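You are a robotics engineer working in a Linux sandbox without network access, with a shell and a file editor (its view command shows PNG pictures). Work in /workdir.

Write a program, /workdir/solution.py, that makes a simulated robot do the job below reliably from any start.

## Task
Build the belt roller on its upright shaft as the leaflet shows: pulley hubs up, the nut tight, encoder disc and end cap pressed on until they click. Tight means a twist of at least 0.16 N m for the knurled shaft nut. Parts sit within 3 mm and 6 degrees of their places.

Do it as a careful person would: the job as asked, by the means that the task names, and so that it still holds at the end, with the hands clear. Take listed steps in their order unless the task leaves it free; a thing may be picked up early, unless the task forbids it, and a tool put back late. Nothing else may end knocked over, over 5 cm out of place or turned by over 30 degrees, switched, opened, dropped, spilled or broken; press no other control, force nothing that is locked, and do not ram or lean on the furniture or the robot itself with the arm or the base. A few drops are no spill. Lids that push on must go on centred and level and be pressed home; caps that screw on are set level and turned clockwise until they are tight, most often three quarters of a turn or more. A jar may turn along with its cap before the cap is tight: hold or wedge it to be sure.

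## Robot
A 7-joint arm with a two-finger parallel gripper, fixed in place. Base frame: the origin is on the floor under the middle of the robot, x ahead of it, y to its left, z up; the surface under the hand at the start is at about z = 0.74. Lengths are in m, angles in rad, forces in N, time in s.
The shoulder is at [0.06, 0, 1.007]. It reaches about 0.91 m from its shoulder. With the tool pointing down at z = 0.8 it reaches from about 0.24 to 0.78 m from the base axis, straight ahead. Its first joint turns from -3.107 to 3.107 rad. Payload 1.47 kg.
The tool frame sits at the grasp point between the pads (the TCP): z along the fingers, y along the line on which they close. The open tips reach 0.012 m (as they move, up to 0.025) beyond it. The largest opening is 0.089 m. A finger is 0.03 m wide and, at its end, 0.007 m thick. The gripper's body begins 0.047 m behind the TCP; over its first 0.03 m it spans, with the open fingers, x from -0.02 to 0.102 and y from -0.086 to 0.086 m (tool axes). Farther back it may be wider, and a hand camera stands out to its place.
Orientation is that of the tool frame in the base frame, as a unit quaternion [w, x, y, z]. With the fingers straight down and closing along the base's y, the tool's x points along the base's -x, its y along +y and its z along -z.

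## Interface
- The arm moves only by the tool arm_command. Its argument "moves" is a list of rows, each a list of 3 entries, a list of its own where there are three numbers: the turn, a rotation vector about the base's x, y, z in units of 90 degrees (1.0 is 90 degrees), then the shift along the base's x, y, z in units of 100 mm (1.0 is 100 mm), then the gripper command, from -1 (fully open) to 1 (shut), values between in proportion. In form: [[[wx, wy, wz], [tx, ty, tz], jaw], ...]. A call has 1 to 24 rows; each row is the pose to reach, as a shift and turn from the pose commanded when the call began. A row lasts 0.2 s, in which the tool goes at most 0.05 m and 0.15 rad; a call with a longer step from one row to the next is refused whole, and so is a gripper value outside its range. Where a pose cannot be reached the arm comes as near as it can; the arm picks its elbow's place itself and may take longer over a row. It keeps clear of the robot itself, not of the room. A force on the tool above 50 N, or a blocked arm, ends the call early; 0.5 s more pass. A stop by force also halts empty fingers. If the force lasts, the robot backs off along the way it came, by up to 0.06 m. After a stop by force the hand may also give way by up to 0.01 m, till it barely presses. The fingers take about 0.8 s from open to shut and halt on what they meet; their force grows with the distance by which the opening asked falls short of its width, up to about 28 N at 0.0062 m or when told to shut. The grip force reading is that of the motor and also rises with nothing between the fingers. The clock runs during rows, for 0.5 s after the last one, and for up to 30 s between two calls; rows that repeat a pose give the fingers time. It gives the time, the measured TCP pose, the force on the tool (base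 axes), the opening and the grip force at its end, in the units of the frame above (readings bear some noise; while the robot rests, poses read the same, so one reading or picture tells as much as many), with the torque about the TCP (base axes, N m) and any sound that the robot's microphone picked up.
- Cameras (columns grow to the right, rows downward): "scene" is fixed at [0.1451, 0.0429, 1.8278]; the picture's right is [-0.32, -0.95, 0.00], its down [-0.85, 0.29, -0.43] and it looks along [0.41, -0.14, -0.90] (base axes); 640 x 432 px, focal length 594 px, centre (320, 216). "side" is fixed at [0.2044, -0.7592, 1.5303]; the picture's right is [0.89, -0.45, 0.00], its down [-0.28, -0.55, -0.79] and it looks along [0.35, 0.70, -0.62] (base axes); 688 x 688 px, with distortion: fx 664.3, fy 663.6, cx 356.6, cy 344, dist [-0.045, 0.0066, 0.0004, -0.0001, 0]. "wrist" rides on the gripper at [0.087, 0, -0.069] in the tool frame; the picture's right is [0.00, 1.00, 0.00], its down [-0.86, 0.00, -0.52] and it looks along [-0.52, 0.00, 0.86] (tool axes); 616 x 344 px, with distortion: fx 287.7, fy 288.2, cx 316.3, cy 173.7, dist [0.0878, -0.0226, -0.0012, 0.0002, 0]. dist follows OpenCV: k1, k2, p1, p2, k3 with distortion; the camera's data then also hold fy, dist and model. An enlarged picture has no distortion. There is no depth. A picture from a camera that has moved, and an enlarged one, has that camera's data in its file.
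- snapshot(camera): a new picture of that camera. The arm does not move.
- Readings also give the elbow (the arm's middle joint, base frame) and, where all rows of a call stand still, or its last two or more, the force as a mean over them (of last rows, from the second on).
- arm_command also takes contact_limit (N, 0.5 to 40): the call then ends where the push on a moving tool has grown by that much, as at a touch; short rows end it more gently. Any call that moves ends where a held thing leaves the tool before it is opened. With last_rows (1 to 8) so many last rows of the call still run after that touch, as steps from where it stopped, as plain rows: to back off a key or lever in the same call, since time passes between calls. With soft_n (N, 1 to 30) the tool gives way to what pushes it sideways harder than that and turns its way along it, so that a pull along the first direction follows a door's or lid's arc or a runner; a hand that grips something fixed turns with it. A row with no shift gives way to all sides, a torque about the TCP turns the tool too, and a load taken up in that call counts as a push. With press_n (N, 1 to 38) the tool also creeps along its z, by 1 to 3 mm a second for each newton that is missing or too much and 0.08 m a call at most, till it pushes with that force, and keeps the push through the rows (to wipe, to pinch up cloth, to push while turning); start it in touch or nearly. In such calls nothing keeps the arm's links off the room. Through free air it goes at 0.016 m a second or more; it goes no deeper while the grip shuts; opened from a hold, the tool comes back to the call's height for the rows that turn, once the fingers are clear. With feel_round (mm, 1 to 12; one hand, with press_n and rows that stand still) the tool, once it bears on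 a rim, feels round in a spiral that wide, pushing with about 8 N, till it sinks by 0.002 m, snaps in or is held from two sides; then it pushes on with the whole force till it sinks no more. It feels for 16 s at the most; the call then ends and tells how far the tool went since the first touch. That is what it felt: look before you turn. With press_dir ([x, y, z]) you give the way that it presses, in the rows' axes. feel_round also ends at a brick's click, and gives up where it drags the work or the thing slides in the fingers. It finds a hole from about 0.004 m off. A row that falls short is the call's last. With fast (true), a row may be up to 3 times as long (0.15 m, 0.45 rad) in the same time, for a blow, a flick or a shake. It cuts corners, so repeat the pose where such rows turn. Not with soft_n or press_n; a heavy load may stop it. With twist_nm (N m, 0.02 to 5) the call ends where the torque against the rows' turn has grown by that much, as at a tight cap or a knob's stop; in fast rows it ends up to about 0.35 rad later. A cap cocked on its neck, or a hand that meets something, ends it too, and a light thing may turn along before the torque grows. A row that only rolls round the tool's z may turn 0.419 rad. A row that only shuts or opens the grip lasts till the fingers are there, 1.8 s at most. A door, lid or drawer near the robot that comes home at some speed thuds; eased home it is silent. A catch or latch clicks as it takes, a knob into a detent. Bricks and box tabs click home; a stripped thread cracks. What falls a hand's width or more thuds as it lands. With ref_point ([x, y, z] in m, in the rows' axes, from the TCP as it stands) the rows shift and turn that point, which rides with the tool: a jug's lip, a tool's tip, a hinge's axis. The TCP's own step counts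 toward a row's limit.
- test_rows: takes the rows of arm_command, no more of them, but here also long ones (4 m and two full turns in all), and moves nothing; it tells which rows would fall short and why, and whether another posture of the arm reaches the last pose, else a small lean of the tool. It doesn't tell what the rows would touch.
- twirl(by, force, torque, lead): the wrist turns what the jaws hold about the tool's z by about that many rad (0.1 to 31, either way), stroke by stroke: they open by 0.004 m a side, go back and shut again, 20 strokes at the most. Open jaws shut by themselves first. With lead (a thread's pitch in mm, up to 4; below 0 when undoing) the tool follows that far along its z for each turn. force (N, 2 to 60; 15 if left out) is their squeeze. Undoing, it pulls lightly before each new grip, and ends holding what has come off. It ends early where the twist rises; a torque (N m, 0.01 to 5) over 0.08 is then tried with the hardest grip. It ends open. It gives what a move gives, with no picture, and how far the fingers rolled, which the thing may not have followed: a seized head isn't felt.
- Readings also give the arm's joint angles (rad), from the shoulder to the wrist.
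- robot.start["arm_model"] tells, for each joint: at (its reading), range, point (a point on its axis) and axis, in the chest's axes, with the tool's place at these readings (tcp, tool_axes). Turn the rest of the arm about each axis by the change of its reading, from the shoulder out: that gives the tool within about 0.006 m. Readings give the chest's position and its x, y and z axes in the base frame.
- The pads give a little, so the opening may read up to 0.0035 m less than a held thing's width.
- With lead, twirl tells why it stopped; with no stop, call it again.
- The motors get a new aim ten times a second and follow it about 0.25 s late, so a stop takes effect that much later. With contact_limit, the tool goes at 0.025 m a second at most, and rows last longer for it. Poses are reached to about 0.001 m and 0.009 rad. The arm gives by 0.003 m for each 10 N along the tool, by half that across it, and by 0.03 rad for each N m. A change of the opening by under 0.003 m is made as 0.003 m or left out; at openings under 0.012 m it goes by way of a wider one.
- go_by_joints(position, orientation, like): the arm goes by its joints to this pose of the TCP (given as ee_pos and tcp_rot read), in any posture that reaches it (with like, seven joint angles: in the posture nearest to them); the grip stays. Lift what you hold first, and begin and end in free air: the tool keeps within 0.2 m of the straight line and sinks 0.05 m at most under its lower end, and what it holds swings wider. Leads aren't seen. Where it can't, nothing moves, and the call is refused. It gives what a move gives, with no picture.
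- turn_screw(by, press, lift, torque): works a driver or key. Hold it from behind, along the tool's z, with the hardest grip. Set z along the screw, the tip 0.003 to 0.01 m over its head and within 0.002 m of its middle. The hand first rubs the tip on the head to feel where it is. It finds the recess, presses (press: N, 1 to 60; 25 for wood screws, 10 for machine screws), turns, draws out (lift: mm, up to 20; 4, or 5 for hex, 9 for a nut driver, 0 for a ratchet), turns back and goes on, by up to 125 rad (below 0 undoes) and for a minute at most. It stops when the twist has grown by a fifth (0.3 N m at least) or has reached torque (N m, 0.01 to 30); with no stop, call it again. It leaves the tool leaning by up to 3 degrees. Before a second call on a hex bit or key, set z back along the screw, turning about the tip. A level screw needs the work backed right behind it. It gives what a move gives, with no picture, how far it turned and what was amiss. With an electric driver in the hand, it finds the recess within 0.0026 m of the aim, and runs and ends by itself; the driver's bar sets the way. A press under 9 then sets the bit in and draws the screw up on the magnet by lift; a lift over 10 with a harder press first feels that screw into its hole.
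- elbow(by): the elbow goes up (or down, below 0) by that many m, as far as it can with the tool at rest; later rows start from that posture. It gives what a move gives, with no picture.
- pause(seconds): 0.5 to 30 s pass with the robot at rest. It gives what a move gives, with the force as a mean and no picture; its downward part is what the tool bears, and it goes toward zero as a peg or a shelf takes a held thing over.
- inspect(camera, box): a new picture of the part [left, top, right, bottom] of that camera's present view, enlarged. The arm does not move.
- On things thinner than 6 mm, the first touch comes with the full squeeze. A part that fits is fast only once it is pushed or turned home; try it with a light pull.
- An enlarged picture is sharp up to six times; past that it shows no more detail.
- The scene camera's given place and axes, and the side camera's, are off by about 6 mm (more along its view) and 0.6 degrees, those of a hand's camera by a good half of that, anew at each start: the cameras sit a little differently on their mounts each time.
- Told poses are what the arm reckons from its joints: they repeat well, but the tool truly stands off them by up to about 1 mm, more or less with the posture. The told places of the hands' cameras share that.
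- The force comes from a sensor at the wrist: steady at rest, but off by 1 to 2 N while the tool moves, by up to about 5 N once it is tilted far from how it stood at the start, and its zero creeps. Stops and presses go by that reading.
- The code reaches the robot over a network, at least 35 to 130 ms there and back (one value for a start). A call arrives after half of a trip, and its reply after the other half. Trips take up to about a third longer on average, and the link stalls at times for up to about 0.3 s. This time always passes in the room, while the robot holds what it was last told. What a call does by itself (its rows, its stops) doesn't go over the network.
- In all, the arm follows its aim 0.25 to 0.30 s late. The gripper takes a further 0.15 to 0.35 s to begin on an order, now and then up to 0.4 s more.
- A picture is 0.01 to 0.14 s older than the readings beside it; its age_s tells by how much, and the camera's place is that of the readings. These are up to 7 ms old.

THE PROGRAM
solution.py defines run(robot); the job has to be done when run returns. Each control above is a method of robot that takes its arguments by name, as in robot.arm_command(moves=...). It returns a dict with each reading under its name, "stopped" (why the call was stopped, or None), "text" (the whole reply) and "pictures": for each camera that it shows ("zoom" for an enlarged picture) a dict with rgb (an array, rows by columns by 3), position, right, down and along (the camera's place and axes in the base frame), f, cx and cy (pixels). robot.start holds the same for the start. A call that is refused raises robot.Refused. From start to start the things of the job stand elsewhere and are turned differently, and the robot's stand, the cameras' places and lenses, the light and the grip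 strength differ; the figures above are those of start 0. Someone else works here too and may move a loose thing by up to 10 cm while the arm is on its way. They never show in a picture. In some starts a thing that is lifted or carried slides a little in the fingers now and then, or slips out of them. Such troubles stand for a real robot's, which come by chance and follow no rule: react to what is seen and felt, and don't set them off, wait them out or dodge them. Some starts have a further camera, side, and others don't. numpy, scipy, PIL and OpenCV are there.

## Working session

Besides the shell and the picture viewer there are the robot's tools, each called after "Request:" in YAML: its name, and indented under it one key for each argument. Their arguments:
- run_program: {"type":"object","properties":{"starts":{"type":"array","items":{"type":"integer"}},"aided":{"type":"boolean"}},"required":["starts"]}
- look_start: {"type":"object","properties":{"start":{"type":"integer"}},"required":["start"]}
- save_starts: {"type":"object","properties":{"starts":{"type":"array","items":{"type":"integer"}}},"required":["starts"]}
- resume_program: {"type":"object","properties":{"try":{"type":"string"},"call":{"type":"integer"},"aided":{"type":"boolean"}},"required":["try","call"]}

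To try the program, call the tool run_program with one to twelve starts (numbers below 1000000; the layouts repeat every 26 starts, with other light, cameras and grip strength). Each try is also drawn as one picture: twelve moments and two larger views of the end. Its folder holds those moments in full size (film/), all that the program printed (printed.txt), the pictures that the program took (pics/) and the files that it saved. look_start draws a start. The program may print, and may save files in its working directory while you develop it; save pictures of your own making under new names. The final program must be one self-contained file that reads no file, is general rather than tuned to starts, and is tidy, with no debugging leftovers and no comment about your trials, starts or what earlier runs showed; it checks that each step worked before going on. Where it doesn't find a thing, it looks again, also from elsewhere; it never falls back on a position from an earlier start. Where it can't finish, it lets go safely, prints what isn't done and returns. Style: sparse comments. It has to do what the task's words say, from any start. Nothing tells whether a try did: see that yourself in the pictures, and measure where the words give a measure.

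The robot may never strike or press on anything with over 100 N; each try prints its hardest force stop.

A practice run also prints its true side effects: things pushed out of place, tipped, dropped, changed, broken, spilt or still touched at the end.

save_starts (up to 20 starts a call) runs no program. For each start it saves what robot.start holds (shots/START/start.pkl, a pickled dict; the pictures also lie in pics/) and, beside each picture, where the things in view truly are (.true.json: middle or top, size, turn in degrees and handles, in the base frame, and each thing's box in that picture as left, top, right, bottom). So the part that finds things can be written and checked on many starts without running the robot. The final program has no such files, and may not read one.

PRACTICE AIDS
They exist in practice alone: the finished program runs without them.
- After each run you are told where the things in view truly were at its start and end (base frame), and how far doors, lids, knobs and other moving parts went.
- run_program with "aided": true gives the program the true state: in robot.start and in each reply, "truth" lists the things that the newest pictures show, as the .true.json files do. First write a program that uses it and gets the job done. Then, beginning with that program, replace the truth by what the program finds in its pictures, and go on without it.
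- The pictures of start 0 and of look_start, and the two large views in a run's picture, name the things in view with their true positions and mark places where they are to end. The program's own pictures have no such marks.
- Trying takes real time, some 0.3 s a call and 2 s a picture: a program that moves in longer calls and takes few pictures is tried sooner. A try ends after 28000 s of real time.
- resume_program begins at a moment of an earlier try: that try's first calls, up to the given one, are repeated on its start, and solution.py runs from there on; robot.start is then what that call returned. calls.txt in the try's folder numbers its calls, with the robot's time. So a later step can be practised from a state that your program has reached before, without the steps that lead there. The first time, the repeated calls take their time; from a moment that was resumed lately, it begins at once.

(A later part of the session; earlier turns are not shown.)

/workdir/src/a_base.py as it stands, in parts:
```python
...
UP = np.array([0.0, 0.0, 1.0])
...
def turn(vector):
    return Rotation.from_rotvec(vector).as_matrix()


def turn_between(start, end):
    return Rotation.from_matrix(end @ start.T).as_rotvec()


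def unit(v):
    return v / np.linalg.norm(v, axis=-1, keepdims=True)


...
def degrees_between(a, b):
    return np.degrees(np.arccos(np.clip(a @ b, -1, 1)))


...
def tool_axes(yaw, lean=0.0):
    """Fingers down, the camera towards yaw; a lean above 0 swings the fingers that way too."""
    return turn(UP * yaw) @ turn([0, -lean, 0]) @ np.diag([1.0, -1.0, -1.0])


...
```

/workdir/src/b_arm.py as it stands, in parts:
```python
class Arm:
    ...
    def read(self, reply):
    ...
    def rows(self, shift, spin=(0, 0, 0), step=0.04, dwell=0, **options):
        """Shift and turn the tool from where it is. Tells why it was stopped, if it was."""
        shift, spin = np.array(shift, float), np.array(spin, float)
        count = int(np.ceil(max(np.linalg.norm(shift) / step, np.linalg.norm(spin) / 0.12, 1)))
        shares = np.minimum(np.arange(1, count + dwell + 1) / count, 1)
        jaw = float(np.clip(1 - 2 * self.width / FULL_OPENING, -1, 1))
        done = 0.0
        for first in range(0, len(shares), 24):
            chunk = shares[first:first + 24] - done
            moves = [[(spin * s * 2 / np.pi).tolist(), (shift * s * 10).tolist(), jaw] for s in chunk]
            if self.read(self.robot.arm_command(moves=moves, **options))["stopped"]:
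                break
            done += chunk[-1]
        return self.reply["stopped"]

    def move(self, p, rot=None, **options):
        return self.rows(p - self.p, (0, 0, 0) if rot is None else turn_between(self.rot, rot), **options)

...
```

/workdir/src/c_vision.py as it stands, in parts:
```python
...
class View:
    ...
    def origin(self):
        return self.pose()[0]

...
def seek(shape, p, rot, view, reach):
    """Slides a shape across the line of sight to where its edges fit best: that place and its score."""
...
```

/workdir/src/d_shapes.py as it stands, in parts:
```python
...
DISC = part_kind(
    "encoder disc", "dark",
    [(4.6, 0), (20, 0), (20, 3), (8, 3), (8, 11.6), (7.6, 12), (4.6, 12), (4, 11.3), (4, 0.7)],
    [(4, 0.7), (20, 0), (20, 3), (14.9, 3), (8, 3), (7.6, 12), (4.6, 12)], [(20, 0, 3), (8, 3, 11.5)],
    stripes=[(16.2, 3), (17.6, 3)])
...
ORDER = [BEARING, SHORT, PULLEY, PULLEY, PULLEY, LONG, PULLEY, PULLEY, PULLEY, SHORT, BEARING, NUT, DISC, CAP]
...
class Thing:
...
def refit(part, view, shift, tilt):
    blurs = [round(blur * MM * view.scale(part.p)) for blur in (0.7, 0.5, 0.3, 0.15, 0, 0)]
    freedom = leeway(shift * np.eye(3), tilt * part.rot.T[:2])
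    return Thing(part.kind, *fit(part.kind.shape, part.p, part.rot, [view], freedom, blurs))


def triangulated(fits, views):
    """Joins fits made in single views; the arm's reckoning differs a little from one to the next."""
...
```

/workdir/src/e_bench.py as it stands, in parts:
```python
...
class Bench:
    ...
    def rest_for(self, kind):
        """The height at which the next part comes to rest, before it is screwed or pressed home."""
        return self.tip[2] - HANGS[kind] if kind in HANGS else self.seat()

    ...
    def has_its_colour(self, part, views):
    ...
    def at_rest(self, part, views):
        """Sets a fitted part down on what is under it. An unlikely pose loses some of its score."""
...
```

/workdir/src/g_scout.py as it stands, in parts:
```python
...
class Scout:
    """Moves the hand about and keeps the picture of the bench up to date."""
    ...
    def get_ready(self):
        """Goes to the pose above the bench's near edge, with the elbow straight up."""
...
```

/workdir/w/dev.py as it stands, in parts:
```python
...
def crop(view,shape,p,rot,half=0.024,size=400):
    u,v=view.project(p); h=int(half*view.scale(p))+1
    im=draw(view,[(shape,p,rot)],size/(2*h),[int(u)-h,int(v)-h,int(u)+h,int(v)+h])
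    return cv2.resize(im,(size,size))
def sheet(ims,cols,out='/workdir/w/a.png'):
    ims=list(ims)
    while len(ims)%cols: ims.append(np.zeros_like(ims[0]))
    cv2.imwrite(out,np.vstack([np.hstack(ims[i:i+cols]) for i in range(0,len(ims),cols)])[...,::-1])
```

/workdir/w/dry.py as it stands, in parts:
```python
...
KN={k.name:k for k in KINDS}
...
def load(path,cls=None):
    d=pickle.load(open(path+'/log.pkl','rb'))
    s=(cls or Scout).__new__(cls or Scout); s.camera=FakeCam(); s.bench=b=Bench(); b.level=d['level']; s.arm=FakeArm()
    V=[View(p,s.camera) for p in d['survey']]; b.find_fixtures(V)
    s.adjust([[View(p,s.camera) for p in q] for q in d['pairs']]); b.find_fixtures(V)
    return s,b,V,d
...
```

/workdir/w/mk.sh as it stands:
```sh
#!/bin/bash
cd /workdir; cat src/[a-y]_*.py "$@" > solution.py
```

```bash
cd /workdir && cut -c1-210 runs/028_start104/trace.txt | sed 's/arm_command //; s/stopped in row/row/; s/the force on the tool changed by as much as was asked.*/TOUCH/' | awk '/study nut/{f=1} f'; python - <<'E'
import pickle,numpy as np
np.set_printoptions(precision=2,suppress=True,linewidth=200)
d=pickle.load(open('runs/028_start104/log.pkl','rb'))
g=np.array([x[3] for x in d['gap']])*1000; R=np.array([x[1] for x in d['gap']])
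A=np.concatenate([np.c_[r,np.eye(3)] for r in R]); x=np.linalg.lstsq(A,g.ravel(),rcond=None)[0]; res=(A@x-g.ravel()).reshape(-1,3)
print(x,res.std(0),np.abs(res).max(0)); print(res[12:30].T)
a=np.array([np.abs(x[4]).max() for x in d['gap']])*1000; print(a[:40],a.max())
E
```

```text
[586 752s] study nut [ 0.7238 -0.1293  0.7466] moved [-0.4 -0.1  0. ] score 0.52 tilt 0
[591 758s]   sight 0.51 [-0.3  0.   0. ]
[596 762s]   settled [ 0.3 -0.5  0.3]
[600 767s]   in hand 0.47 [-7.5  0.1 24. ] 30.9 planned [-7.5  0.  23.7] 30.0 w 0.030 open 0.03 direct True cost 0.7 q [-0.3  0.7  0.   1.7  0.8  0.5 -1.4]
[603 773s]     elbow {'by': 0.15} [ 0.6685 -0.1104  0.9418] [-35.5  60.8] [ 0.4  0.4 -0.5  1.8 -0.4  0.8  1.3] F [ 0.3  0.2 -0.3] open 0.03 
[607 778s]   in hand 0.48 [-7.8  0.1 24.1] 32.3 planned [-7.5  0.  23.7] 30.0 w 0.030 open 0.03 direct True cost 0.7 q [ 0.5  0.2 -0.4  1.8 -0.5  1.   1.4]
[612 782s]   settled [-0.4 -1.   0.6]
[612 782s]   hover: low 0.9456 fall 0.0 F [ 0.3  0.4 -0.1]
[613 782s]     {'contact_limit': 5} [ 0.6325 -0.0498  0.9778] [0.2 0.7] F [ 0.3  0.4 -0.4] open 0.03 
[614 784s]     {'contact_limit': 5} [ 0.633  -0.0494  0.9726] [-0.3  0.3] F [-0.4  0.6 -0.4] open 0.03 row 4: the force on the tool changed by as much as was aske
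[620 792s]   sight 0.45 [0.1 0.  0. ]
[620 792s]   on shaft nut -0.1
[625 798s]     twirl {'by': 31, 'force': 15, 'torque': 0.22, 'lead': 1.75} [ 0.6355 -0.0553  0.9598] F [0.1 0.2 0.1] open 0.0449 
[626 865s]     twirl {'by': 31, 'force': 15, 'torque': 0.22, 'lead': 1.75} [ 0.6354 -0.055   0.9542] F [-0.1  0.5  0.3] open 0.0444 
[627 927s]     twirl {'by': 31, 'force': 15, 'torque': 0.22, 'lead': 1.75} [ 0.6353 -0.0547  0.9532] F [0.1 0.5 0.2] open 0.0439 the twist at the wrist rose to the torque asked for
[629 963s]     {'twist_nm': 0.2} [ 0.6353 -0.0547  0.9532] F [0.2 0.8 0.5] open 0.0288 row 2: the torque grew by the amount asked; the commanded p
[638 975s] study encoder disc [0.5153 0.0751 0.7366] moved [ 0.   0.1 -9.5] score 0.42 tilt 180
[638 975s] TROUBLE in pick the encoder disc cannot be gripped where it lies
[666 1006s] parts 2 of 2 [('encoder disc', [0.516, 0.075, 0.746], 0.32, 0)]
[667 1006s]     elbow {'by': 0.15} [ 0.3808 -0.3738  1.0584] [-0.2 -0.1 -0.7  1.9  0.2  1.1 -1. ] F [0.1 0.8 0.6] open 0.0883 
[673 1027s] study encoder disc [0.5153 0.0748 0.7359] moved [ -0.2  -0.5 -10.2] score 0.43 tilt 180
[673 1027s] TROUBLE in pick the encoder disc cannot be gripped where it lies
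[701 1060s] parts 2 of 2 [('encoder disc', [0.666, -0.101, 0.76], 0.4, 143)]
[707 1079s] TROUBLE in study the encoder disc is not where it was seen
[707 1079s] TROUBLE in pick the encoder disc is not where it was seen
[735 1110s] parts 2 of 2 []
[741 1129s] study encoder disc [0.5153 0.0749 0.7369] moved [ 0.1 -0.3 -9.2] score 0.43 tilt 180
[741 1129s] TROUBLE in pick the encoder disc cannot be gripped where it lies
[769 1161s] parts 2 of 2 [('encoder disc', [0.521, 0.079, 0.749], 0.41, 155)]
[775 1180s] study encoder disc [0.5152 0.0749 0.7364] moved [ -6.   -4.  -12.4] score 0.42 tilt 180
[775 1180s] TROUBLE in pick the encoder disc cannot be gripped where it lies
[803 1213s] parts 2 of 2 [('encoder disc', [0.515, 0.075, 0.746], 0.33, 0)]
[804 1213s]     elbow {'by': 0.15} [ 0.3887 -0.3701  1.0508] [-0.3 -0.1 -0.6  1.9  0.2  1.1 -1. ] F [-0.2  1.2  0.2] open 0.0883 
[810 1232s] study encoder disc [0.5153 0.0748 0.7364] moved [ 0.1 -0.6 -9.7] score 0.44 tilt 180
[810 1232s] TROUBLE in pick the encoder disc cannot be gripped where it lies
[838 1265s] parts 2 of 2 [('encoder disc', [0.516, 0.075, 0.746], 0.36, 0)]
[839 1265s]     elbow {'by': 0.15} [ 0.3948 -0.4061  1.0402] [-0.4  0.  -0.6  1.8  0.3  1.1 -1.1] F [-0.3  1.2  0.2] open 0.0883 
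[845 1286s] study encoder disc [0.5154 0.075  0.7364] moved [-0.1 -0.1 -9.7] score 0.43 tilt 180
[845 1286s] TROUBLE in pick the encoder disc cannot be gripped where it lies
[873 1319s] parts 2 of 2 [('encoder disc', [0.516, 0.075, 0.746], 0.33, 0)]
[874 1319s]     elbow {'by': 0.15} [ 0.3866 -0.3861  1.0528] [-0.3 -0.  -0.7  1.9  0.2  1.1 -1. ] F [-0.1  1.6  0.3] open 0.0883 
[879 1336s] study encoder disc [0.5154 0.075  0.7368] moved [-0.2 -0.2 -9.3] score 0.42 tilt 180
[879 1336s] TROUBLE in pick the encoder disc cannot be gripped where it lies
[907 1370s] parts 2 of 2 [('encoder disc', [0.521, 0.079, 0.749], 0.38, 152)]
[913 1390s] study encoder disc [0.5154 0.0747 0.7363] moved [ -5.6  -4.4 -12.6] score 0.42 tilt 180
[913 1390s] TROUBLE in pick the encoder disc cannot be gripped where it lies
[941 1424s] parts 2 of 2 [('encoder disc', [0.519, 0.08, 0.749], 0.37, 154)]
[947 1441s] study encoder disc [0.5154 0.0751 0.7461] moved [-3.2 -5.3 -2.7] score 0.39 tilt 0
[950 1444s]   sight 0.34 [ 0.2 -0.2  0. ]
[955 1448s]   settled [ 0.5 -0.3  0.5]
[959 1453s]   in hand 0.23 [-0.1  0.1 24.3] -1.6 planned [ 0.   0.  23.2] 0.0 w 0.016 open 0.0161 direct True cost 0.1 q [-0.   0.2  0.2  2.3 -0.1  0.6 -0. ]
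[965 1459s]   in hand 0.24 [-0.3 -0.1 24.4] -1.6 planned [ 0.   0.  23.2] 0.0 w 0.016 open 0.0161 direct True cost 0.1 q [-0.2  0.4  0.1  1.4 -0.   1.4  0. ]
[970 1464s]   settled [ 0.2 -0.4 -0.1]
[970 1464s]   hover: low 0.9509 fall 0.0 F [-0.3  0.8  0. ]
[971 1464s]     {'contact_limit': 5} [ 0.6357 -0.0549  0.9781] [ 0.5 -0. ] F [-0.2  0.9  0. ] open 0.0161 
[972 1466s]     {'contact_limit': 5} [ 0.6356 -0.0548  0.9759] [ 0.6 -0.1] F [-0.9  1.2  0.5] open 0.0161 row 3: the force on the tool changed by as much as was aske
[978 1472s]   sight 0.38 [0.1 0.  0. ]
[978 1472s]   on shaft encoder disc -0.3
[984 1480s]     {'press_n': 12, 'soft_n': 1} [ 0.6359 -0.055   0.9749] F [-1.8  0.9 10.5] open 0.0161 
[985 1482s]     {'press_n': 22, 'soft_n': 1} [ 0.6356 -0.0549  0.9748] F [-1.6  0.8 20.3] open 0.0161 
[986 1485s]     {'press_n': 30, 'soft_n': 1} [ 0.6353 -0.0548  0.9728] F [-1.2  0.7 27.7] open 0.0161 
[987 1487s]     {'press_n': 38, 'soft_n': 1} [ 0.635  -0.0549  0.9719] F [-0.5  0.7 36.3] open 0.0161  heard: snap
[988 1490s]     {'press_n': 1, 'soft_n': 1} [ 0.6355 -0.0549  0.9719] F [4.7 0.6 8.6] open 0.0161 
[997 1502s] study end cap [0.5719 0.0519 0.7476] moved [-0.   0.9  0. ] score 0.83 tilt 0
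[1001 1506s]   sight 0.68 [-0.5 -0.   0. ]
[1004 1508s]   settled [ 0.1  0.1 -0.1]
[1008 1513s]   in hand 0.51 [-0.8 -0.1 24.2] 0.1 planned [ 0.   0.  22.6] 0.0 w 0.016 open 0.0156 direct True cost 0.1 q [ 0.   0.4  0.1  2.1 -0.1  0.7  0.1]
[1014 1519s]   in hand 0.47 [-0.4  0.1 24.1] -0.1 planned [ 0.   0.  22.6] 0.0 w 0.016 open 0.0156 direct True cost 0.1 q [-0.1  0.4  0.   1.5 -0.   1.3  0. ]
[1019 1524s]   settled [0.5 0.5 0.2]
[1019 1524s]   hover: low 0.9651 fall 0.0 F [-0.4  0.8  0.2]
[1020 1524s]     {'contact_limit': 5} [ 0.6355 -0.0553  0.9947] [0.1 0.6] F [-0.5  1.   0.6] open 0.0156 row 4: the force on the tool changed by as much as was aske
[1021 1525s]     {'contact_limit': 5} [ 0.6351 -0.0549  0.9936] [0.5 0.2] F [-0.4  1.1  0.1] open 0.0156 row 3: the force on the tool changed by as much as was aske
[1022 1526s]     {'contact_limit': 5} [ 0.6352 -0.0546  0.988 ] [ 0.4 -0.1] F [-2.8  0.5  0.4] open 0.0156 
[1023 1527s]     {'contact_limit': 5} [ 0.6352 -0.0547  0.9878] [0.4 0. ] F [-5.2  1.2  2.1] open 0.0156 
[1029 1535s]   sight 0.74 [0.2 0.5 0. ]
[1029 1535s]   on shaft end cap -1.6
[1034 1540s]     {'press_n': 12, 'soft_n': 1} [ 0.6352 -0.0544  0.9964] F [-1.3  1.2  9.7] open 0.0 
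[1035 1543s]     {'press_n': 22, 'soft_n': 1} [ 0.635  -0.0544  0.9961] F [-2.1  1.2 20.4] open 0.0 
[1036 1545s]     {'press_n': 30, 'soft_n': 1} [ 0.6344 -0.0543  0.9949] F [-1.6  0.9 28.1] open 0.0  heard: snap
[1037 1547s]     {'press_n': 1, 'soft_n': 1} [ 0.6328 -0.0541  0.9951] F [2.1 0.4 6.6] open 0.0 
[1042 1556s] end cpu 170
[-1.43 -0.12  0.02 -1.25  0.23 -0.21] [0.22 0.28 0.23] [0.78 1.33 1.  ]
[[ 0.11  0.01  0.22  0.22  0.31  0.31 -0.02 -0.02  0.24  0.34  0.01  0.01 -0.03 -0.03 -0.01 -0.01 -0.05 -0.05]
 [ 0.44  0.34 -0.29 -0.29  0.12  0.22 -0.03 -0.13  0.29  0.29  0.05  0.05  0.01 -0.09  0.02  0.12 -0.18 -0.18]
 [-0.03 -0.03 -0.17 -0.17  0.08  0.08  0.14  0.24  0.17  0.17 -0.13 -0.13 -0.24 -0.24 -0.07 -0.07 -0.04 -0.04]]
[0.78 2.49 0.92 2.74 1.35 2.42 2.28 0.9  2.87 0.73 1.49 2.16 1.14 0.9  1.58 1.68 1.76 1.82 1.79 1.84 1.09 0.92 2.25 2.32 1.12 1.06 1.   1.2  1.08 1.08 1.09 0.85 1.09 0.51 0.35 1.62 0.88 2.37 1.7
 2.64] 3.001457786313373
```

```bash
cd /workdir && cat > w/e16.py <<'E'

np.set_printoptions(precision=1,suppress=True,linewidth=200,legacy='1.25')
def run(robot):
    s=Scout(robot); s.get_ready(); arm=s.arm
    p,rot=np.array([0.55,-0.05,1.05]),tool_axes(-0.9,0.7)
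    def show(n,goal): print(n,(arm.p-goal)*1000,turn_between(rot,arm.rot)*1000,arm.reply['t'])
    arm.move(p,rot); show('move',p)
    for k in range(3): arm.read(robot.pause(seconds=0.5)); show('  pause',p)
    g=p.copy()
    for d,dw in (([0.001,0,0],0),([0,0.001,0],0),([0,0,0],0),([0,0,0],0),([-0.001,0,0],3),([0,-0.001,0],3),([0,0,-0.024],0),([0,0,-0.024],3),([0.03,0.03,0],3),([-0.0005,0,0],3),([0,-0.0005,0],3),([0,0,0.0005],3)):
        g=g+d; arm.rows(d,dwell=dw); show(f'{d} {dw}',g)
        arm.read(robot.pause(seconds=0.5)); show('  pause',g)
    print(arm.reply['text'])
E
w/mk.sh w/e16.py
```

```text
(no output)
```

Request:
run_program:
  starts: [0]

```text
start 0: the program ran to its end; ended at 39 s after 31 calls; force stops 0; side effects: none; picture: runs/029_start0/film.png
truly, at the start (base frame, m): ball bearing middle [0.472, -0.226, 0.744], turned -63.0 degrees; short spacer middle [0.518, 0.016, 0.745], turned 128.0 degrees; belt pulley middle [0.59, 0.228, 0.748], turned 149.0 degrees; belt pulley middle [0.446, -0.007, 0.748], turned -28.0 degrees; belt pulley middle [0.714, 0.053, 0.756], turned 46.0 degrees; long spacer middle [0.628, -0.422, 0.751], turned 159.0 degrees; belt pulley middle [0.564, 0.159, 0.748], turned -158.0 degrees; belt pulley middle [0.534, -0.124, 0.748], turned 177.0 degrees; belt pulley middle [0.397, 0.097, 0.748], turned -39.0 degrees; short spacer middle [0.733, -0.019, 0.745], turned 19.0 degrees; ball bearing middle [0.426, -0.104, 0.744], turned -44.0 degrees; knurled shaft nut middle [0.723, -0.129, 0.746], turned 4.0 degrees; encoder disc middle [0.515, 0.075, 0.746], turned -103.0 degrees; shaft end cap middle [0.571, 0.051, 0.747], turned -111.0 degrees
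truly, at the end (base frame, m): ball bearing middle [0.472, -0.226, 0.744], turned -63.0 degrees; short spacer middle [0.518, 0.016, 0.745], turned 128.0 degrees; belt pulley middle [0.59, 0.228, 0.748], turned 149.0 degrees; belt pulley middle [0.446, -0.007, 0.748], turned -28.0 degrees; belt pulley middle [0.714, 0.053, 0.756], turned 46.0 degrees; long spacer middle [0.628, -0.422, 0.751], turned 159.0 degrees; belt pulley middle [0.564, 0.159, 0.748], turned -158.0 degrees; belt pulley middle [0.534, -0.124, 0.748], turned 177.0 degrees; belt pulley middle [0.397, 0.097, 0.748], turned -39.0 degrees; short spacer middle [0.733, -0.019, 0.745], turned 19.0 degrees; ball bearing middle [0.426, -0.104, 0.744], turned -44.0 degrees; knurled shaft nut middle [0.723, -0.129, 0.746], turned 4.0 degrees; encoder disc middle [0.515, 0.075, 0.746], turned -103.0 degrees; shaft end cap middle [0.571, 0.051, 0.747], turned -111.0 degrees; pulley board middle [0.719, 0.146, 0.747], turned -92.0 degrees; spacer board middle [0.645, -0.265, 0.747], turned -90.0 degrees
move [-0.3 -0.1 -0.4] [ 0.3 -0.6 -0.4] 7.2
  pause [-0.3 -0.1 -0.4] [ 0.3 -0.6 -0.4] 8.3
  pause [-0.3 -0.1 -0.4] [ 0.3 -0.6 -0.4] 9.4
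  pause [-0.3 -0.1 -0.4] [ 0.3 -0.6 -0.4] 10.5
[0.001, 0, 0] 0 [-0.2 -0.3 -0.4] [ 0.3 -0.6 -0.4] 11.4
  pause [-0.3 -0.3 -0.5] [ 0.3 -0.6 -0.4] 12.6
[0, 0.001, 0] 0 [-0.1 -0.1 -0.5] [ 0.3 -0.6 -0.4] 13.5
  pause [-0.2 -0.3 -0.6] [ 0.3 -0.6 -0.4] 14.6
[0, 0, 0] 0 [-0.2 -0.3 -0.6] [ 0.3 -0.6 -0.4] 15.5
  pause [-0.2 -0.2 -0.6] [ 0.3 -0.6 -0.4] 16.6
[0, 0, 0] 0 [-0.2 -0.2 -0.6] [ 0.3 -0.6 -0.4] 17.5
  pause [-0.2 -0.3 -0.6] [ 0.3 -0.6 -0.4] 18.7
[-0.001, 0, 0] 3 [ 0.2 -0.1 -0.4] [ 0.3 -0.6 -0.4] 20.1
  pause [ 0.2 -0.1 -0.4] [ 0.3 -0.6 -0.4] 21.3
[0, -0.001, 0] 3 [-0.3  0.  -0.3] [ 0.3 -0.6 -0.4] 22.8
  pause [-0.2  0.  -0.4] [ 0.3 -0.6 -0.4] 23.9
[0, 0, -0.024] 0 [ 0.3  0.5 -0.7] [ 0.3 -0.6 -0.4] 24.8
  pause [ 0.1  0.4 -0.5] [ 0.3 -0.6 -0.4] 25.9
[0, 0, -0.024] 3 [-0.6  0.8 -0.3] [ 0.3 -0.6 -0.4] 27.4
  pause [-0.5  0.8 -0.2] [ 0.3 -0.6 -0.4] 28.5
[0.03, 0.03, 0] 3 [-0.5  0.4  0. ] [ 0.3 -0.6 -0.4] 30.2
  pause [-0.5  0.4  0.1] [ 0.3 -0.6 -0.4] 31.3
[-0.0005, 0, 0] 3 [-0.   0.4  0. ] [ 0.3 -0.6 -0.4] 32.8
  pause [-0.   0.4  0. ] [ 0.3 -0.6 -0.4] 34.0
[0, -0.0005, 0] 3 [-0.1 -0.2 -0.2] [ 0.3 -0.6 -0.4] 35.4
  pause [-0.1 -0.2 -0.2] [ 0.3 -0.6 -0.4] 36.5
[0, 0, 0.0005] 3 [-0.1 -0.2 -0.7] [ 0.3 -0.6 -0.4] 38.0
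  pause [-0.1 -0.2 -0.7] [ 0.3 -0.6 -0.4] 39.2
t: 39.2
ee_pos: [0.5794, -0.0207, 1.0018]
tcp_rot: [0.149, 0.846, -0.409, 0.309]
wrist_force: [0.3, -1.2, -0.7]
mean force: [0.33, -1.2, -0.53]
moment: [0.09, -0.02, 0.07]
opening: 0.0888
grasp_force: 0.2
joint angles: [-0.518, -0.086, 0.651, 2.19, -0.794, 0.801, 1.548]
elbow: [0.0899, 0.0199, 1.3031]
chest position: [0.0, -0.0, 1.007]
chest axes: [[1.0, 0.0, 0.0], [0.0, 1.0, 0.0], [0.0, 0.0, 1.0]]
```

```bash
cd /workdir && cat runs/029_start0/printed.txt
```

```text
move [-0.3 -0.1 -0.4] [ 0.3 -0.6 -0.4] 7.2
  pause [-0.3 -0.1 -0.4] [ 0.3 -0.6 -0.4] 8.3
  pause [-0.3 -0.1 -0.4] [ 0.3 -0.6 -0.4] 9.4
  pause [-0.3 -0.1 -0.4] [ 0.3 -0.6 -0.4] 10.5
[0.001, 0, 0] 0 [-0.2 -0.3 -0.4] [ 0.3 -0.6 -0.4] 11.4
  pause [-0.3 -0.3 -0.5] [ 0.3 -0.6 -0.4] 12.6
[0, 0.001, 0] 0 [-0.1 -0.1 -0.5] [ 0.3 -0.6 -0.4] 13.5
  pause [-0.2 -0.3 -0.6] [ 0.3 -0.6 -0.4] 14.6
[0, 0, 0] 0 [-0.2 -0.3 -0.6] [ 0.3 -0.6 -0.4] 15.5
  pause [-0.2 -0.2 -0.6] [ 0.3 -0.6 -0.4] 16.6
[0, 0, 0] 0 [-0.2 -0.2 -0.6] [ 0.3 -0.6 -0.4] 17.5
  pause [-0.2 -0.3 -0.6] [ 0.3 -0.6 -0.4] 18.7
[-0.001, 0, 0] 3 [ 0.2 -0.1 -0.4] [ 0.3 -0.6 -0.4] 20.1
  pause [ 0.2 -0.1 -0.4] [ 0.3 -0.6 -0.4] 21.3
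[0, -0.001, 0] 3 [-0.3  0.  -0.3] [ 0.3 -0.6 -0.4] 22.8
  pause [-0.2  0.  -0.4] [ 0.3 -0.6 -0.4] 23.9
[0, 0, -0.024] 0 [ 0.3  0.5 -0.7] [ 0.3 -0.6 -0.4] 24.8
  pause [ 0.1  0.4 -0.5] [ 0.3 -0.6 -0.4] 25.9
[0, 0, -0.024] 3 [-0.6  0.8 -0.3] [ 0.3 -0.6 -0.4] 27.4
  pause [-0.5  0.8 -0.2] [ 0.3 -0.6 -0.4] 28.5
[0.03, 0.03, 0] 3 [-0.5  0.4  0. ] [ 0.3 -0.6 -0.4] 30.2
  pause [-0.5  0.4  0.1] [ 0.3 -0.6 -0.4] 31.3
[-0.0005, 0, 0] 3 [-0.   0.4  0. ] [ 0.3 -0.6 -0.4] 32.8
  pause [-0.   0.4  0. ] [ 0.3 -0.6 -0.4] 34.0
[0, -0.0005, 0] 3 [-0.1 -0.2 -0.2] [ 0.3 -0.6 -0.4] 35.4
  pause [-0.1 -0.2 -0.2] [ 0.3 -0.6 -0.4] 36.5
[0, 0, 0.0005] 3 [-0.1 -0.2 -0.7] [ 0.3 -0.6 -0.4] 38.0
  pause [-0.1 -0.2 -0.7] [ 0.3 -0.6 -0.4] 39.2
t: 39.2
ee_pos: [0.5794, -0.0207, 1.0018]
tcp_rot: [0.149, 0.846, -0.409, 0.309]
wrist_force: [0.3, -1.2, -0.7]
mean force: [0.33, -1.2, -0.53]
moment: [0.09, -0.02, 0.07]
opening: 0.0888
grasp_force: 0.2
joint angles: [-0.518, -0.086, 0.651, 2.19, -0.794, 0.801, 1.548]
elbow: [0.0899, 0.0199, 1.3031]
chest position: [0.0, -0.0, 1.007]
chest axes: [[1.0, 0.0, 0.0], [0.0, 1.0, 0.0], [0.0, 0.0, 1.0]]
```

```bash
cd /workdir && python - <<'E'
import pickle,numpy as np
np.set_printoptions(precision=2,suppress=True,linewidth=200)
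d=pickle.load(open('runs/028_start104/log.pkl','rb'))
g=np.array([x[3] for x in d['gap']])*1000; R=np.array([x[1] for x in d['gap']])
A=np.concatenate([np.c_[r,np.eye(3)] for r in R]); x=np.linalg.lstsq(A,g.ravel(),rcond=None)[0]; res=(A@x-g.ravel()).reshape(-1,3)
calls=[l.split() for l in open('runs/028_start104/calls.txt')]
ins=[i for i,c in enumerate(calls) if c[-1]=='inspect']
n=np.linalg.norm(res,axis=1); print(np.percentile(n,[50,80,90,97]))
for k in np.argsort(-n)[:14]: print(k,res[k],d['gap'][k][0],calls[ins[k]-1],float(calls[ins[k]-1][1])-float(calls[ins[k]-2][1]))
E
cat > w/t23.py <<'E'
exec(open('w/dry.py').read())
s,b,V,d=load(sys.argv[1]); ims=[]
for name,p,rot,pics in [c for c in d['close'] if c[0]=='encoder disc'][:1]:
    views=[View(x,s.camera) for x in pics]
    for r in (np.eye(3),turn([np.pi,0,0])):
        fits=[refit(Thing(DISC,seek(DISC.shape,p,r,v,0.008)[0],r),v,0.0015,0.01) for v in views]
        t=triangulated(fits,views); print([f.score for f in fits],t.p,t.score,b.at_rest(t,views).score)
        ims+=[crop(v,DISC.shape,f.p,f.rot,0.026,380) for v,f in zip(views,fits)]
sheet(ims,4)
E
python w/t23.py runs/028_start104
```

```text
[0.3  0.51 0.64 0.87]
168 [ 0.44 -1.33 -0.26] [0.39 0.35 1.05] ['796', '1206.6', 's', 'arm_command'] 1.599999999999909
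216 [ 0.08  0.4  -1.  ] [0.72 0.33 1.05] ['918', '1399.7', 's', 'arm_command'] 3.2000000000000455
161 [ 0.52 -0.69  0.54] [0.68 0.11 1.05] ['782', '1191.9', 's', 'arm_command'] 2.0
106 [0.28 0.95 0.28] [ 0.67 -0.13  1.06] ['647', '987.6', 's', 'arm_command'] 2.0
134 [0.32 0.93 0.17] [ 0.72 -0.13  1.04] ['716', '1091.4', 's', 'arm_command'] 1.800000000000182
104 [-0.08 -0.91  0.22] [0.67 0.34 1.06] ['643', '983.5', 's', 'arm_command'] 2.7999999999999545
150 [ 0.19  0.86 -0.16] [ 0.59 -0.44  1.06] ['754', '1144.8', 's', 'arm_command'] 1.2999999999999545
98 [0.17 0.06 0.86] [ 0.72 -0.13  0.82] ['590', '758.1', 's', 'arm_command'] 1.2000000000000455
5 [-0.62 -0.6   0.03] [ 0.6  -0.12  1.04] ['14', '19.4', 's', 'arm_command'] 2.0
1 [ 0.02  0.83 -0.23] [0.72 0.12 1.04] ['6', '10.0', 's', 'arm_command'] 1.8000000000000007
3 [0.78 0.13 0.2 ] [ 0.72 -0.36  1.04] ['10', '15.0', 's', 'arm_command'] 2.0999999999999996
148 [ 0.48  0.58 -0.3 ] [ 0.71 -0.2   1.05] ['750', '1141.5', 's', 'arm_command'] 2.0
175 [ 0.08  0.73 -0.27] [0.68 0.07 1.04] ['817', '1243.2', 's', 'arm_command'] 1.7999999999999545
177 [-0.08 -0.03  0.75] [ 0.69 -0.41  1.04] ['821', '1248.2', 's', 'arm_command'] 2.1000000000001364
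[0.3850440903157515, 0.38002412634085814] [0.5154 0.0752 0.7458] 0.38250311446797264 0.38250311446797264
[0.610529953008497, 0.6020466179592044] [0.5154 0.0752 0.7367] 0.6062562953083713 0.49625629530837134
```

View /workdir/w/a.png

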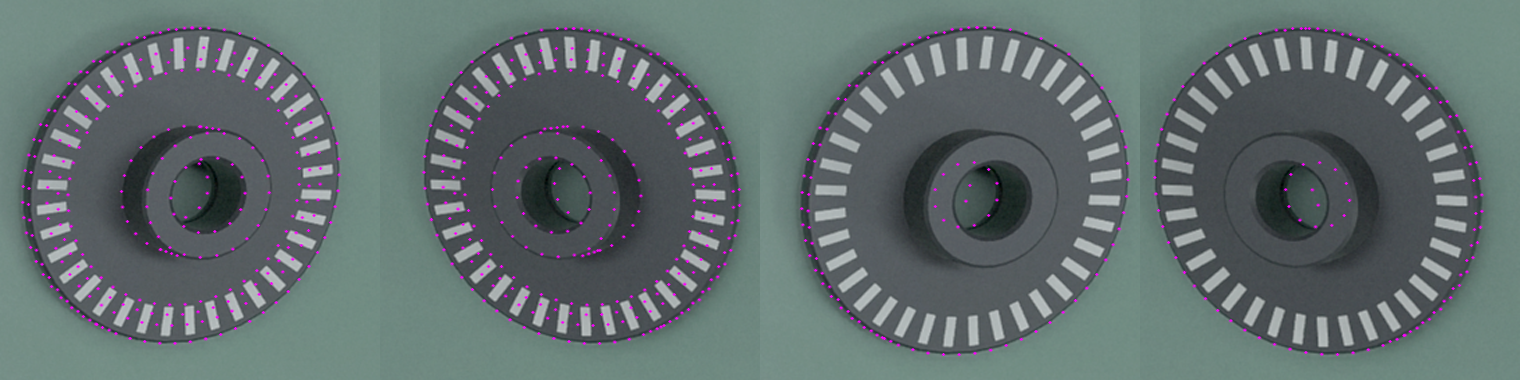

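```bash
cd /workdir && cat > w/tr.py <<'E'
# compact digest of traces
import sys,re,os,glob
def nums(s): return [float(x) for x in re.findall(r'-?\d+\.?\d*(?:e-?\d+)?',s)]
for path in sys.argv[1:]:
    path=glob.glob(f'/workdir/runs/{int(path):03d}_*')[0]
    print('==',os.path.basename(path),'layout',int(path.split('start')[1])%26)
    out=[];cur=None;mins={}
    def low(k,v): mins[k]=min(mins.get(k,9),v)
    for l in open(path+'/trace.txt'):
        l=l.strip(); n=l.split()[0][1:]; t=l.split('] ',1)[1].strip()
        t=re.sub(r'\s+',' ',t).replace('arm_command ','').replace('stopped in row','row')
        t=re.sub(r'the force on the tool changed.*?(?= heard|$)','TOUCH',t)
        if t.startswith('study'):
            cur=t.split(' [')[0][6:]; sc,tilt=nums(t.split('score')[1])[:2]; low('study',sc); mv=nums(t.split('moved')[1])[:3]
            if tilt>5 or max(map(abs,mv))>3 or sc<0.4: out.append(f'{n} {t}')
        elif t.startswith('sight'):
            v=nums(t); low('sight',v[0])
            if v[0]<0.3 or max(map(abs,v[1:3]))>1.2: out.append(f'{n} {cur} {t}')
        elif t.startswith('in hand'):
            v=nums(t); low('hand',v[0])
            if v[0]<0.2 or max(abs(a-b) for a,b in zip(v[1:4],v[5:8]))>2.5 or abs(v[4]-v[8])>5 or 'False' in t and False: out.append(f'{n} {cur} {t.split(" q ")[0]}')
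        elif t.startswith('on shaft'):
            v=nums(t.split(cur)[-1]) if cur else []
            if not v or abs(v[0])>1.7: out.append(f'{n} {t}')
        elif t.startswith('hover'):
            if nums(t)[1]>72: out.append(f'{n} {cur} {t}')
        elif t.startswith(('settled','elbow','calibrated')):
            if t.startswith('calibrated') and 'all' in os.environ.get('V',''): out.append(t)
        elif t.startswith('parts'):
            v=nums(t)
            if v[0]!=v[1] or int(n)>90: out.append(f'{n} {t}')
        elif t.startswith("{'contact_limit'"):
            f=nums(t.split(' F ')[1])[:3]
            if 'heard' in t or 'left' in t or 'TOUCH' in t and int(n)>45 and not (cur in('nut','encoder disc','end cap') and ': 5}' in t) or max(map(abs,f))>6: out.append(f'{n} {cur} {t}')
        elif t.startswith("{'press_n'"):
            if 'heard' in t: mins[cur[:7]]=nums(t)[0]
        elif t.startswith('twirl'): mins['twirls']=mins.get('twirls',0)+1; mins['nutz']=nums(t.split('}')[1])[2]
        elif t.startswith("{'twist_nm'") and 'torque grew' in t: mins['tight']=1
        elif t.startswith('TROUBLE'):
            if not out or out[-1].split(' ',4)[-1]!=t.split(' ',3)[-1]: out.append(f'{n} {t}')
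        elif t.startswith('end'): mins['end']=l.split(']')[0][1:]+' '+t[4:]
        else: out.append(f'{n} {cur} {t}')
    lim=int(os.environ.get('N',22))
    for o in out[:lim]: print('  ',o[:200])
    if len(out)>lim: print('   ...',len(out)-lim,'more')
    print('  ',mins)
E
N=12 python w/tr.py 28; grep -E "hover|on shaft" runs/028_start104/trace.txt | cut -c1-70 | paste - - | cut -c1-130
```

```text
== 028_start104 layout 0
   247 on shaft pulley -2.3
   286 pulley {'contact_limit': 5} [ 0.6347 -0.055 0.9632] [0.2 0.1] F [ 0. 0.1 -0.4] open 0.0204 row 8: TOUCH
   287 pulley {'contact_limit': 5} [ 0.6347 -0.0548 0.9543] [ 0.2 -0.1] F [ 0.2 0.5 -0.1] open 0.0204 row 5: TOUCH
   368 pulley {'contact_limit': 5} [ 0.6353 -0.0548 0.9364] [ 0.2 -0.1] F [-0.8 0.4 0. ] open 0.0208 row 8: TOUCH
   455 pulley {'contact_limit': 5} [ 0.6357 -0.0551 0.9289] [0.8 0.2] F [1.2 0.8 6.5] open 0.0208
   456 pulley {'contact_limit': 5} [ 0.6359 -0.0551 0.9289] [0.4 0.2] F [-0.2 0.4 8.2] open 0.0208
   457 pulley {'contact_limit': 5} [ 0.6355 -0.055 0.9289] [0.9 0.1] F [1.1 0.1 8.9] open 0.0208
   458 pulley {'contact_limit': 5} [ 0.6358 -0.0548 0.9288] [ 0.5 -0.1] F [-0.2 -0.3 10.5] open 0.0208
   459 pulley {'contact_limit': 5} [ 0.6356 -0.0548 0.9288] [ 0.7 -0. ] F [ 0.2 0. 11.7] open 0.0208
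   460 pulley {'contact_limit': 5} [ 0.6356 -0.0548 0.9288] [ 0.6 -0.1] F [ 0.2 0. 11.7] open 0.0208
   461 pulley {'contact_limit': 5} [ 0.6354 -0.0549 0.9288] [0.8 0. ] F [ 0.8 0.4 12.7] open 0.0208
   462 pulley {'contact_limit': 5} [ 0.6354 -0.0549 0.9288] [0.7 0. ] F [ 0.9 0.7 13.8] open 0.0208
   ... 48 more
   {'study': 0.39, 'sight': 0.34, 'hand': 0.23, 'twirls': 3, 'nutz': 0.9532, 'tight': 1, 'encoder': 38.0, 'end cap': 30.0, 'end': '1042 1556s cpu 170'}
[102 139s]   hover: low 0.8358 fall 57.7 F [ 1.   0.3 -0.1]	[114 162s]   on shaft bearing -0.3
[148 199s]   hover: low 0.8377 fall 50.6 F [0.4 0.3 0.1]	[161 223s]   on shaft short spacer -0.8
[190 258s]   hover: low 0.8314 fall 31.3 F [0.4 0.3 0.1]	[203 283s]   on shaft pulley -0.7
[235 324s]   hover: low 0.8629 fall 46.8 F [0.3 0.5 0. ]	[247 344s]   on shaft pulley -2.3
[284 380s]   hover: low 0.8969 fall 64.8 F [ 0.   0.3 -0.2]	[295 396s]   on shaft pulley 0.7
[325 430s]   hover: low 0.8957 fall 44.6 F [0.2 0.2 0. ]	[335 446s]   on shaft long spacer 0.3
[365 477s]   hover: low 0.897 fall 26.9 F [0.3 0.4 0. ]	[375 492s]   on shaft pulley -0.6
[409 528s]   hover: low 0.8973 fall 11.2 F [-0.2  0.2 -0.1]	[419 543s]   on shaft pulley -0.9
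[445 573s]   hover: low 0.9021 fall 0.0 F [0.4 0.4 0.2]	[474 610s]   on shaft pulley -1.3
[508 655s]   hover: low 0.9157 fall 0.6 F [ 0.4  0.4 -0.3]	[527 682s]   on shaft short spacer -0.6
[558 716s]   hover: low 0.9241 fall 0.0 F [0.3 0.2 0.2]	[579 743s]   on shaft bearing -0.9
[612 782s]   hover: low 0.9456 fall 0.0 F [ 0.3  0.4 -0.1]	[620 792s]   on shaft nut -0.1
[970 1464s]   hover: low 0.9509 fall 0.0 F [-0.3  0.8  0. ]	[978 1472s]   on shaft encoder disc -0.3
[1019 1524s]   hover: low 0.9651 fall 0.0 F [-0.4  0.8  0.2]	[1029 1535s]   on shaft end cap -1.6
```

```bash
cd /workdir && cat > w/t24.py <<'E'
exec(open('w/dry.py').read())
for path in sys.argv[1:]:
  s,b,V,d=load(path); ims=[]
  S=[x for x in d['sight'] if np.linalg.norm((x[1]-b.tip)[:2])<0.003]
  for name,p,rot,pic in S:
    v=View(pic,s.camera); kind=KN[name]; k=len(b.stack)
    if k>=14 or ORDER[k] is not kind: continue
    def ev(kind):
        part=Thing(kind,np.r_[b.tip[:2],b.rest_for(kind)+kind.height/2],np.eye(3))
        g=refit(Thing(kind,seek(kind.shape,part.p,part.rot,v,0.002)[0],part.rot),v,0.001,0.02)
        ray=g.p-v.origin; share=(part.p-v.origin)[:2]@ray[:2]/(ray[:2]@ray[:2])
        return g,f'{kind.name[:6]} {g.score:.2f} {1000*(v.origin[2]+share*ray[2]-part.p[2]):.1f} col {b.has_its_colour(g,[v])}'
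    g,t=ev(kind); b.stack.append(kind); ims.append(crop(v,kind.shape,g.p,g.rot,0.028,220))
    print(t,'| false:',ev(ORDER[k+1])[1] if k<13 else '', 'view',round(degrees_between(unit(v.origin-g.p),UP)))
  sheet(ims,7)
E
python w/t24.py runs/028_start104
```

```text
bearin 0.48 -0.3 col True | false: short  0.13 0.7 col True view 19
short  0.41 -0.8 col True | false: pulley 0.20 -13.6 col True view 19
pulley 0.49 -0.7 col True | false: pulley 0.23 -14.2 col True view 19
pulley 0.51 -2.3 col True | false: pulley 0.20 -15.8 col True view 19
pulley 0.50 0.7 col True | false: long s 0.18 -8.3 col False view 19
long s 0.45 0.3 col True | false: pulley 0.13 -11.4 col False view 19
pulley 0.50 -0.6 col True | false: pulley 0.23 -14.1 col True view 19
pulley 0.51 -0.9 col True | false: pulley 0.24 -14.9 col True view 19
pulley 0.51 -1.3 col True | false: short  0.27 -10.2 col False view 19
short  0.42 -0.6 col True | false: bearin 0.13 -7.6 col False view 19
bearin 0.46 -0.9 col True | false: nut 0.09 -3.2 col False view 19
nut 0.45 -0.1 col True | false: encode 0.14 4.1 col False view 19
encode 0.38 -0.3 col True | false: end ca 0.24 0.2 col False view 19
end ca 0.74 -1.6 col True | false:  view 19
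```

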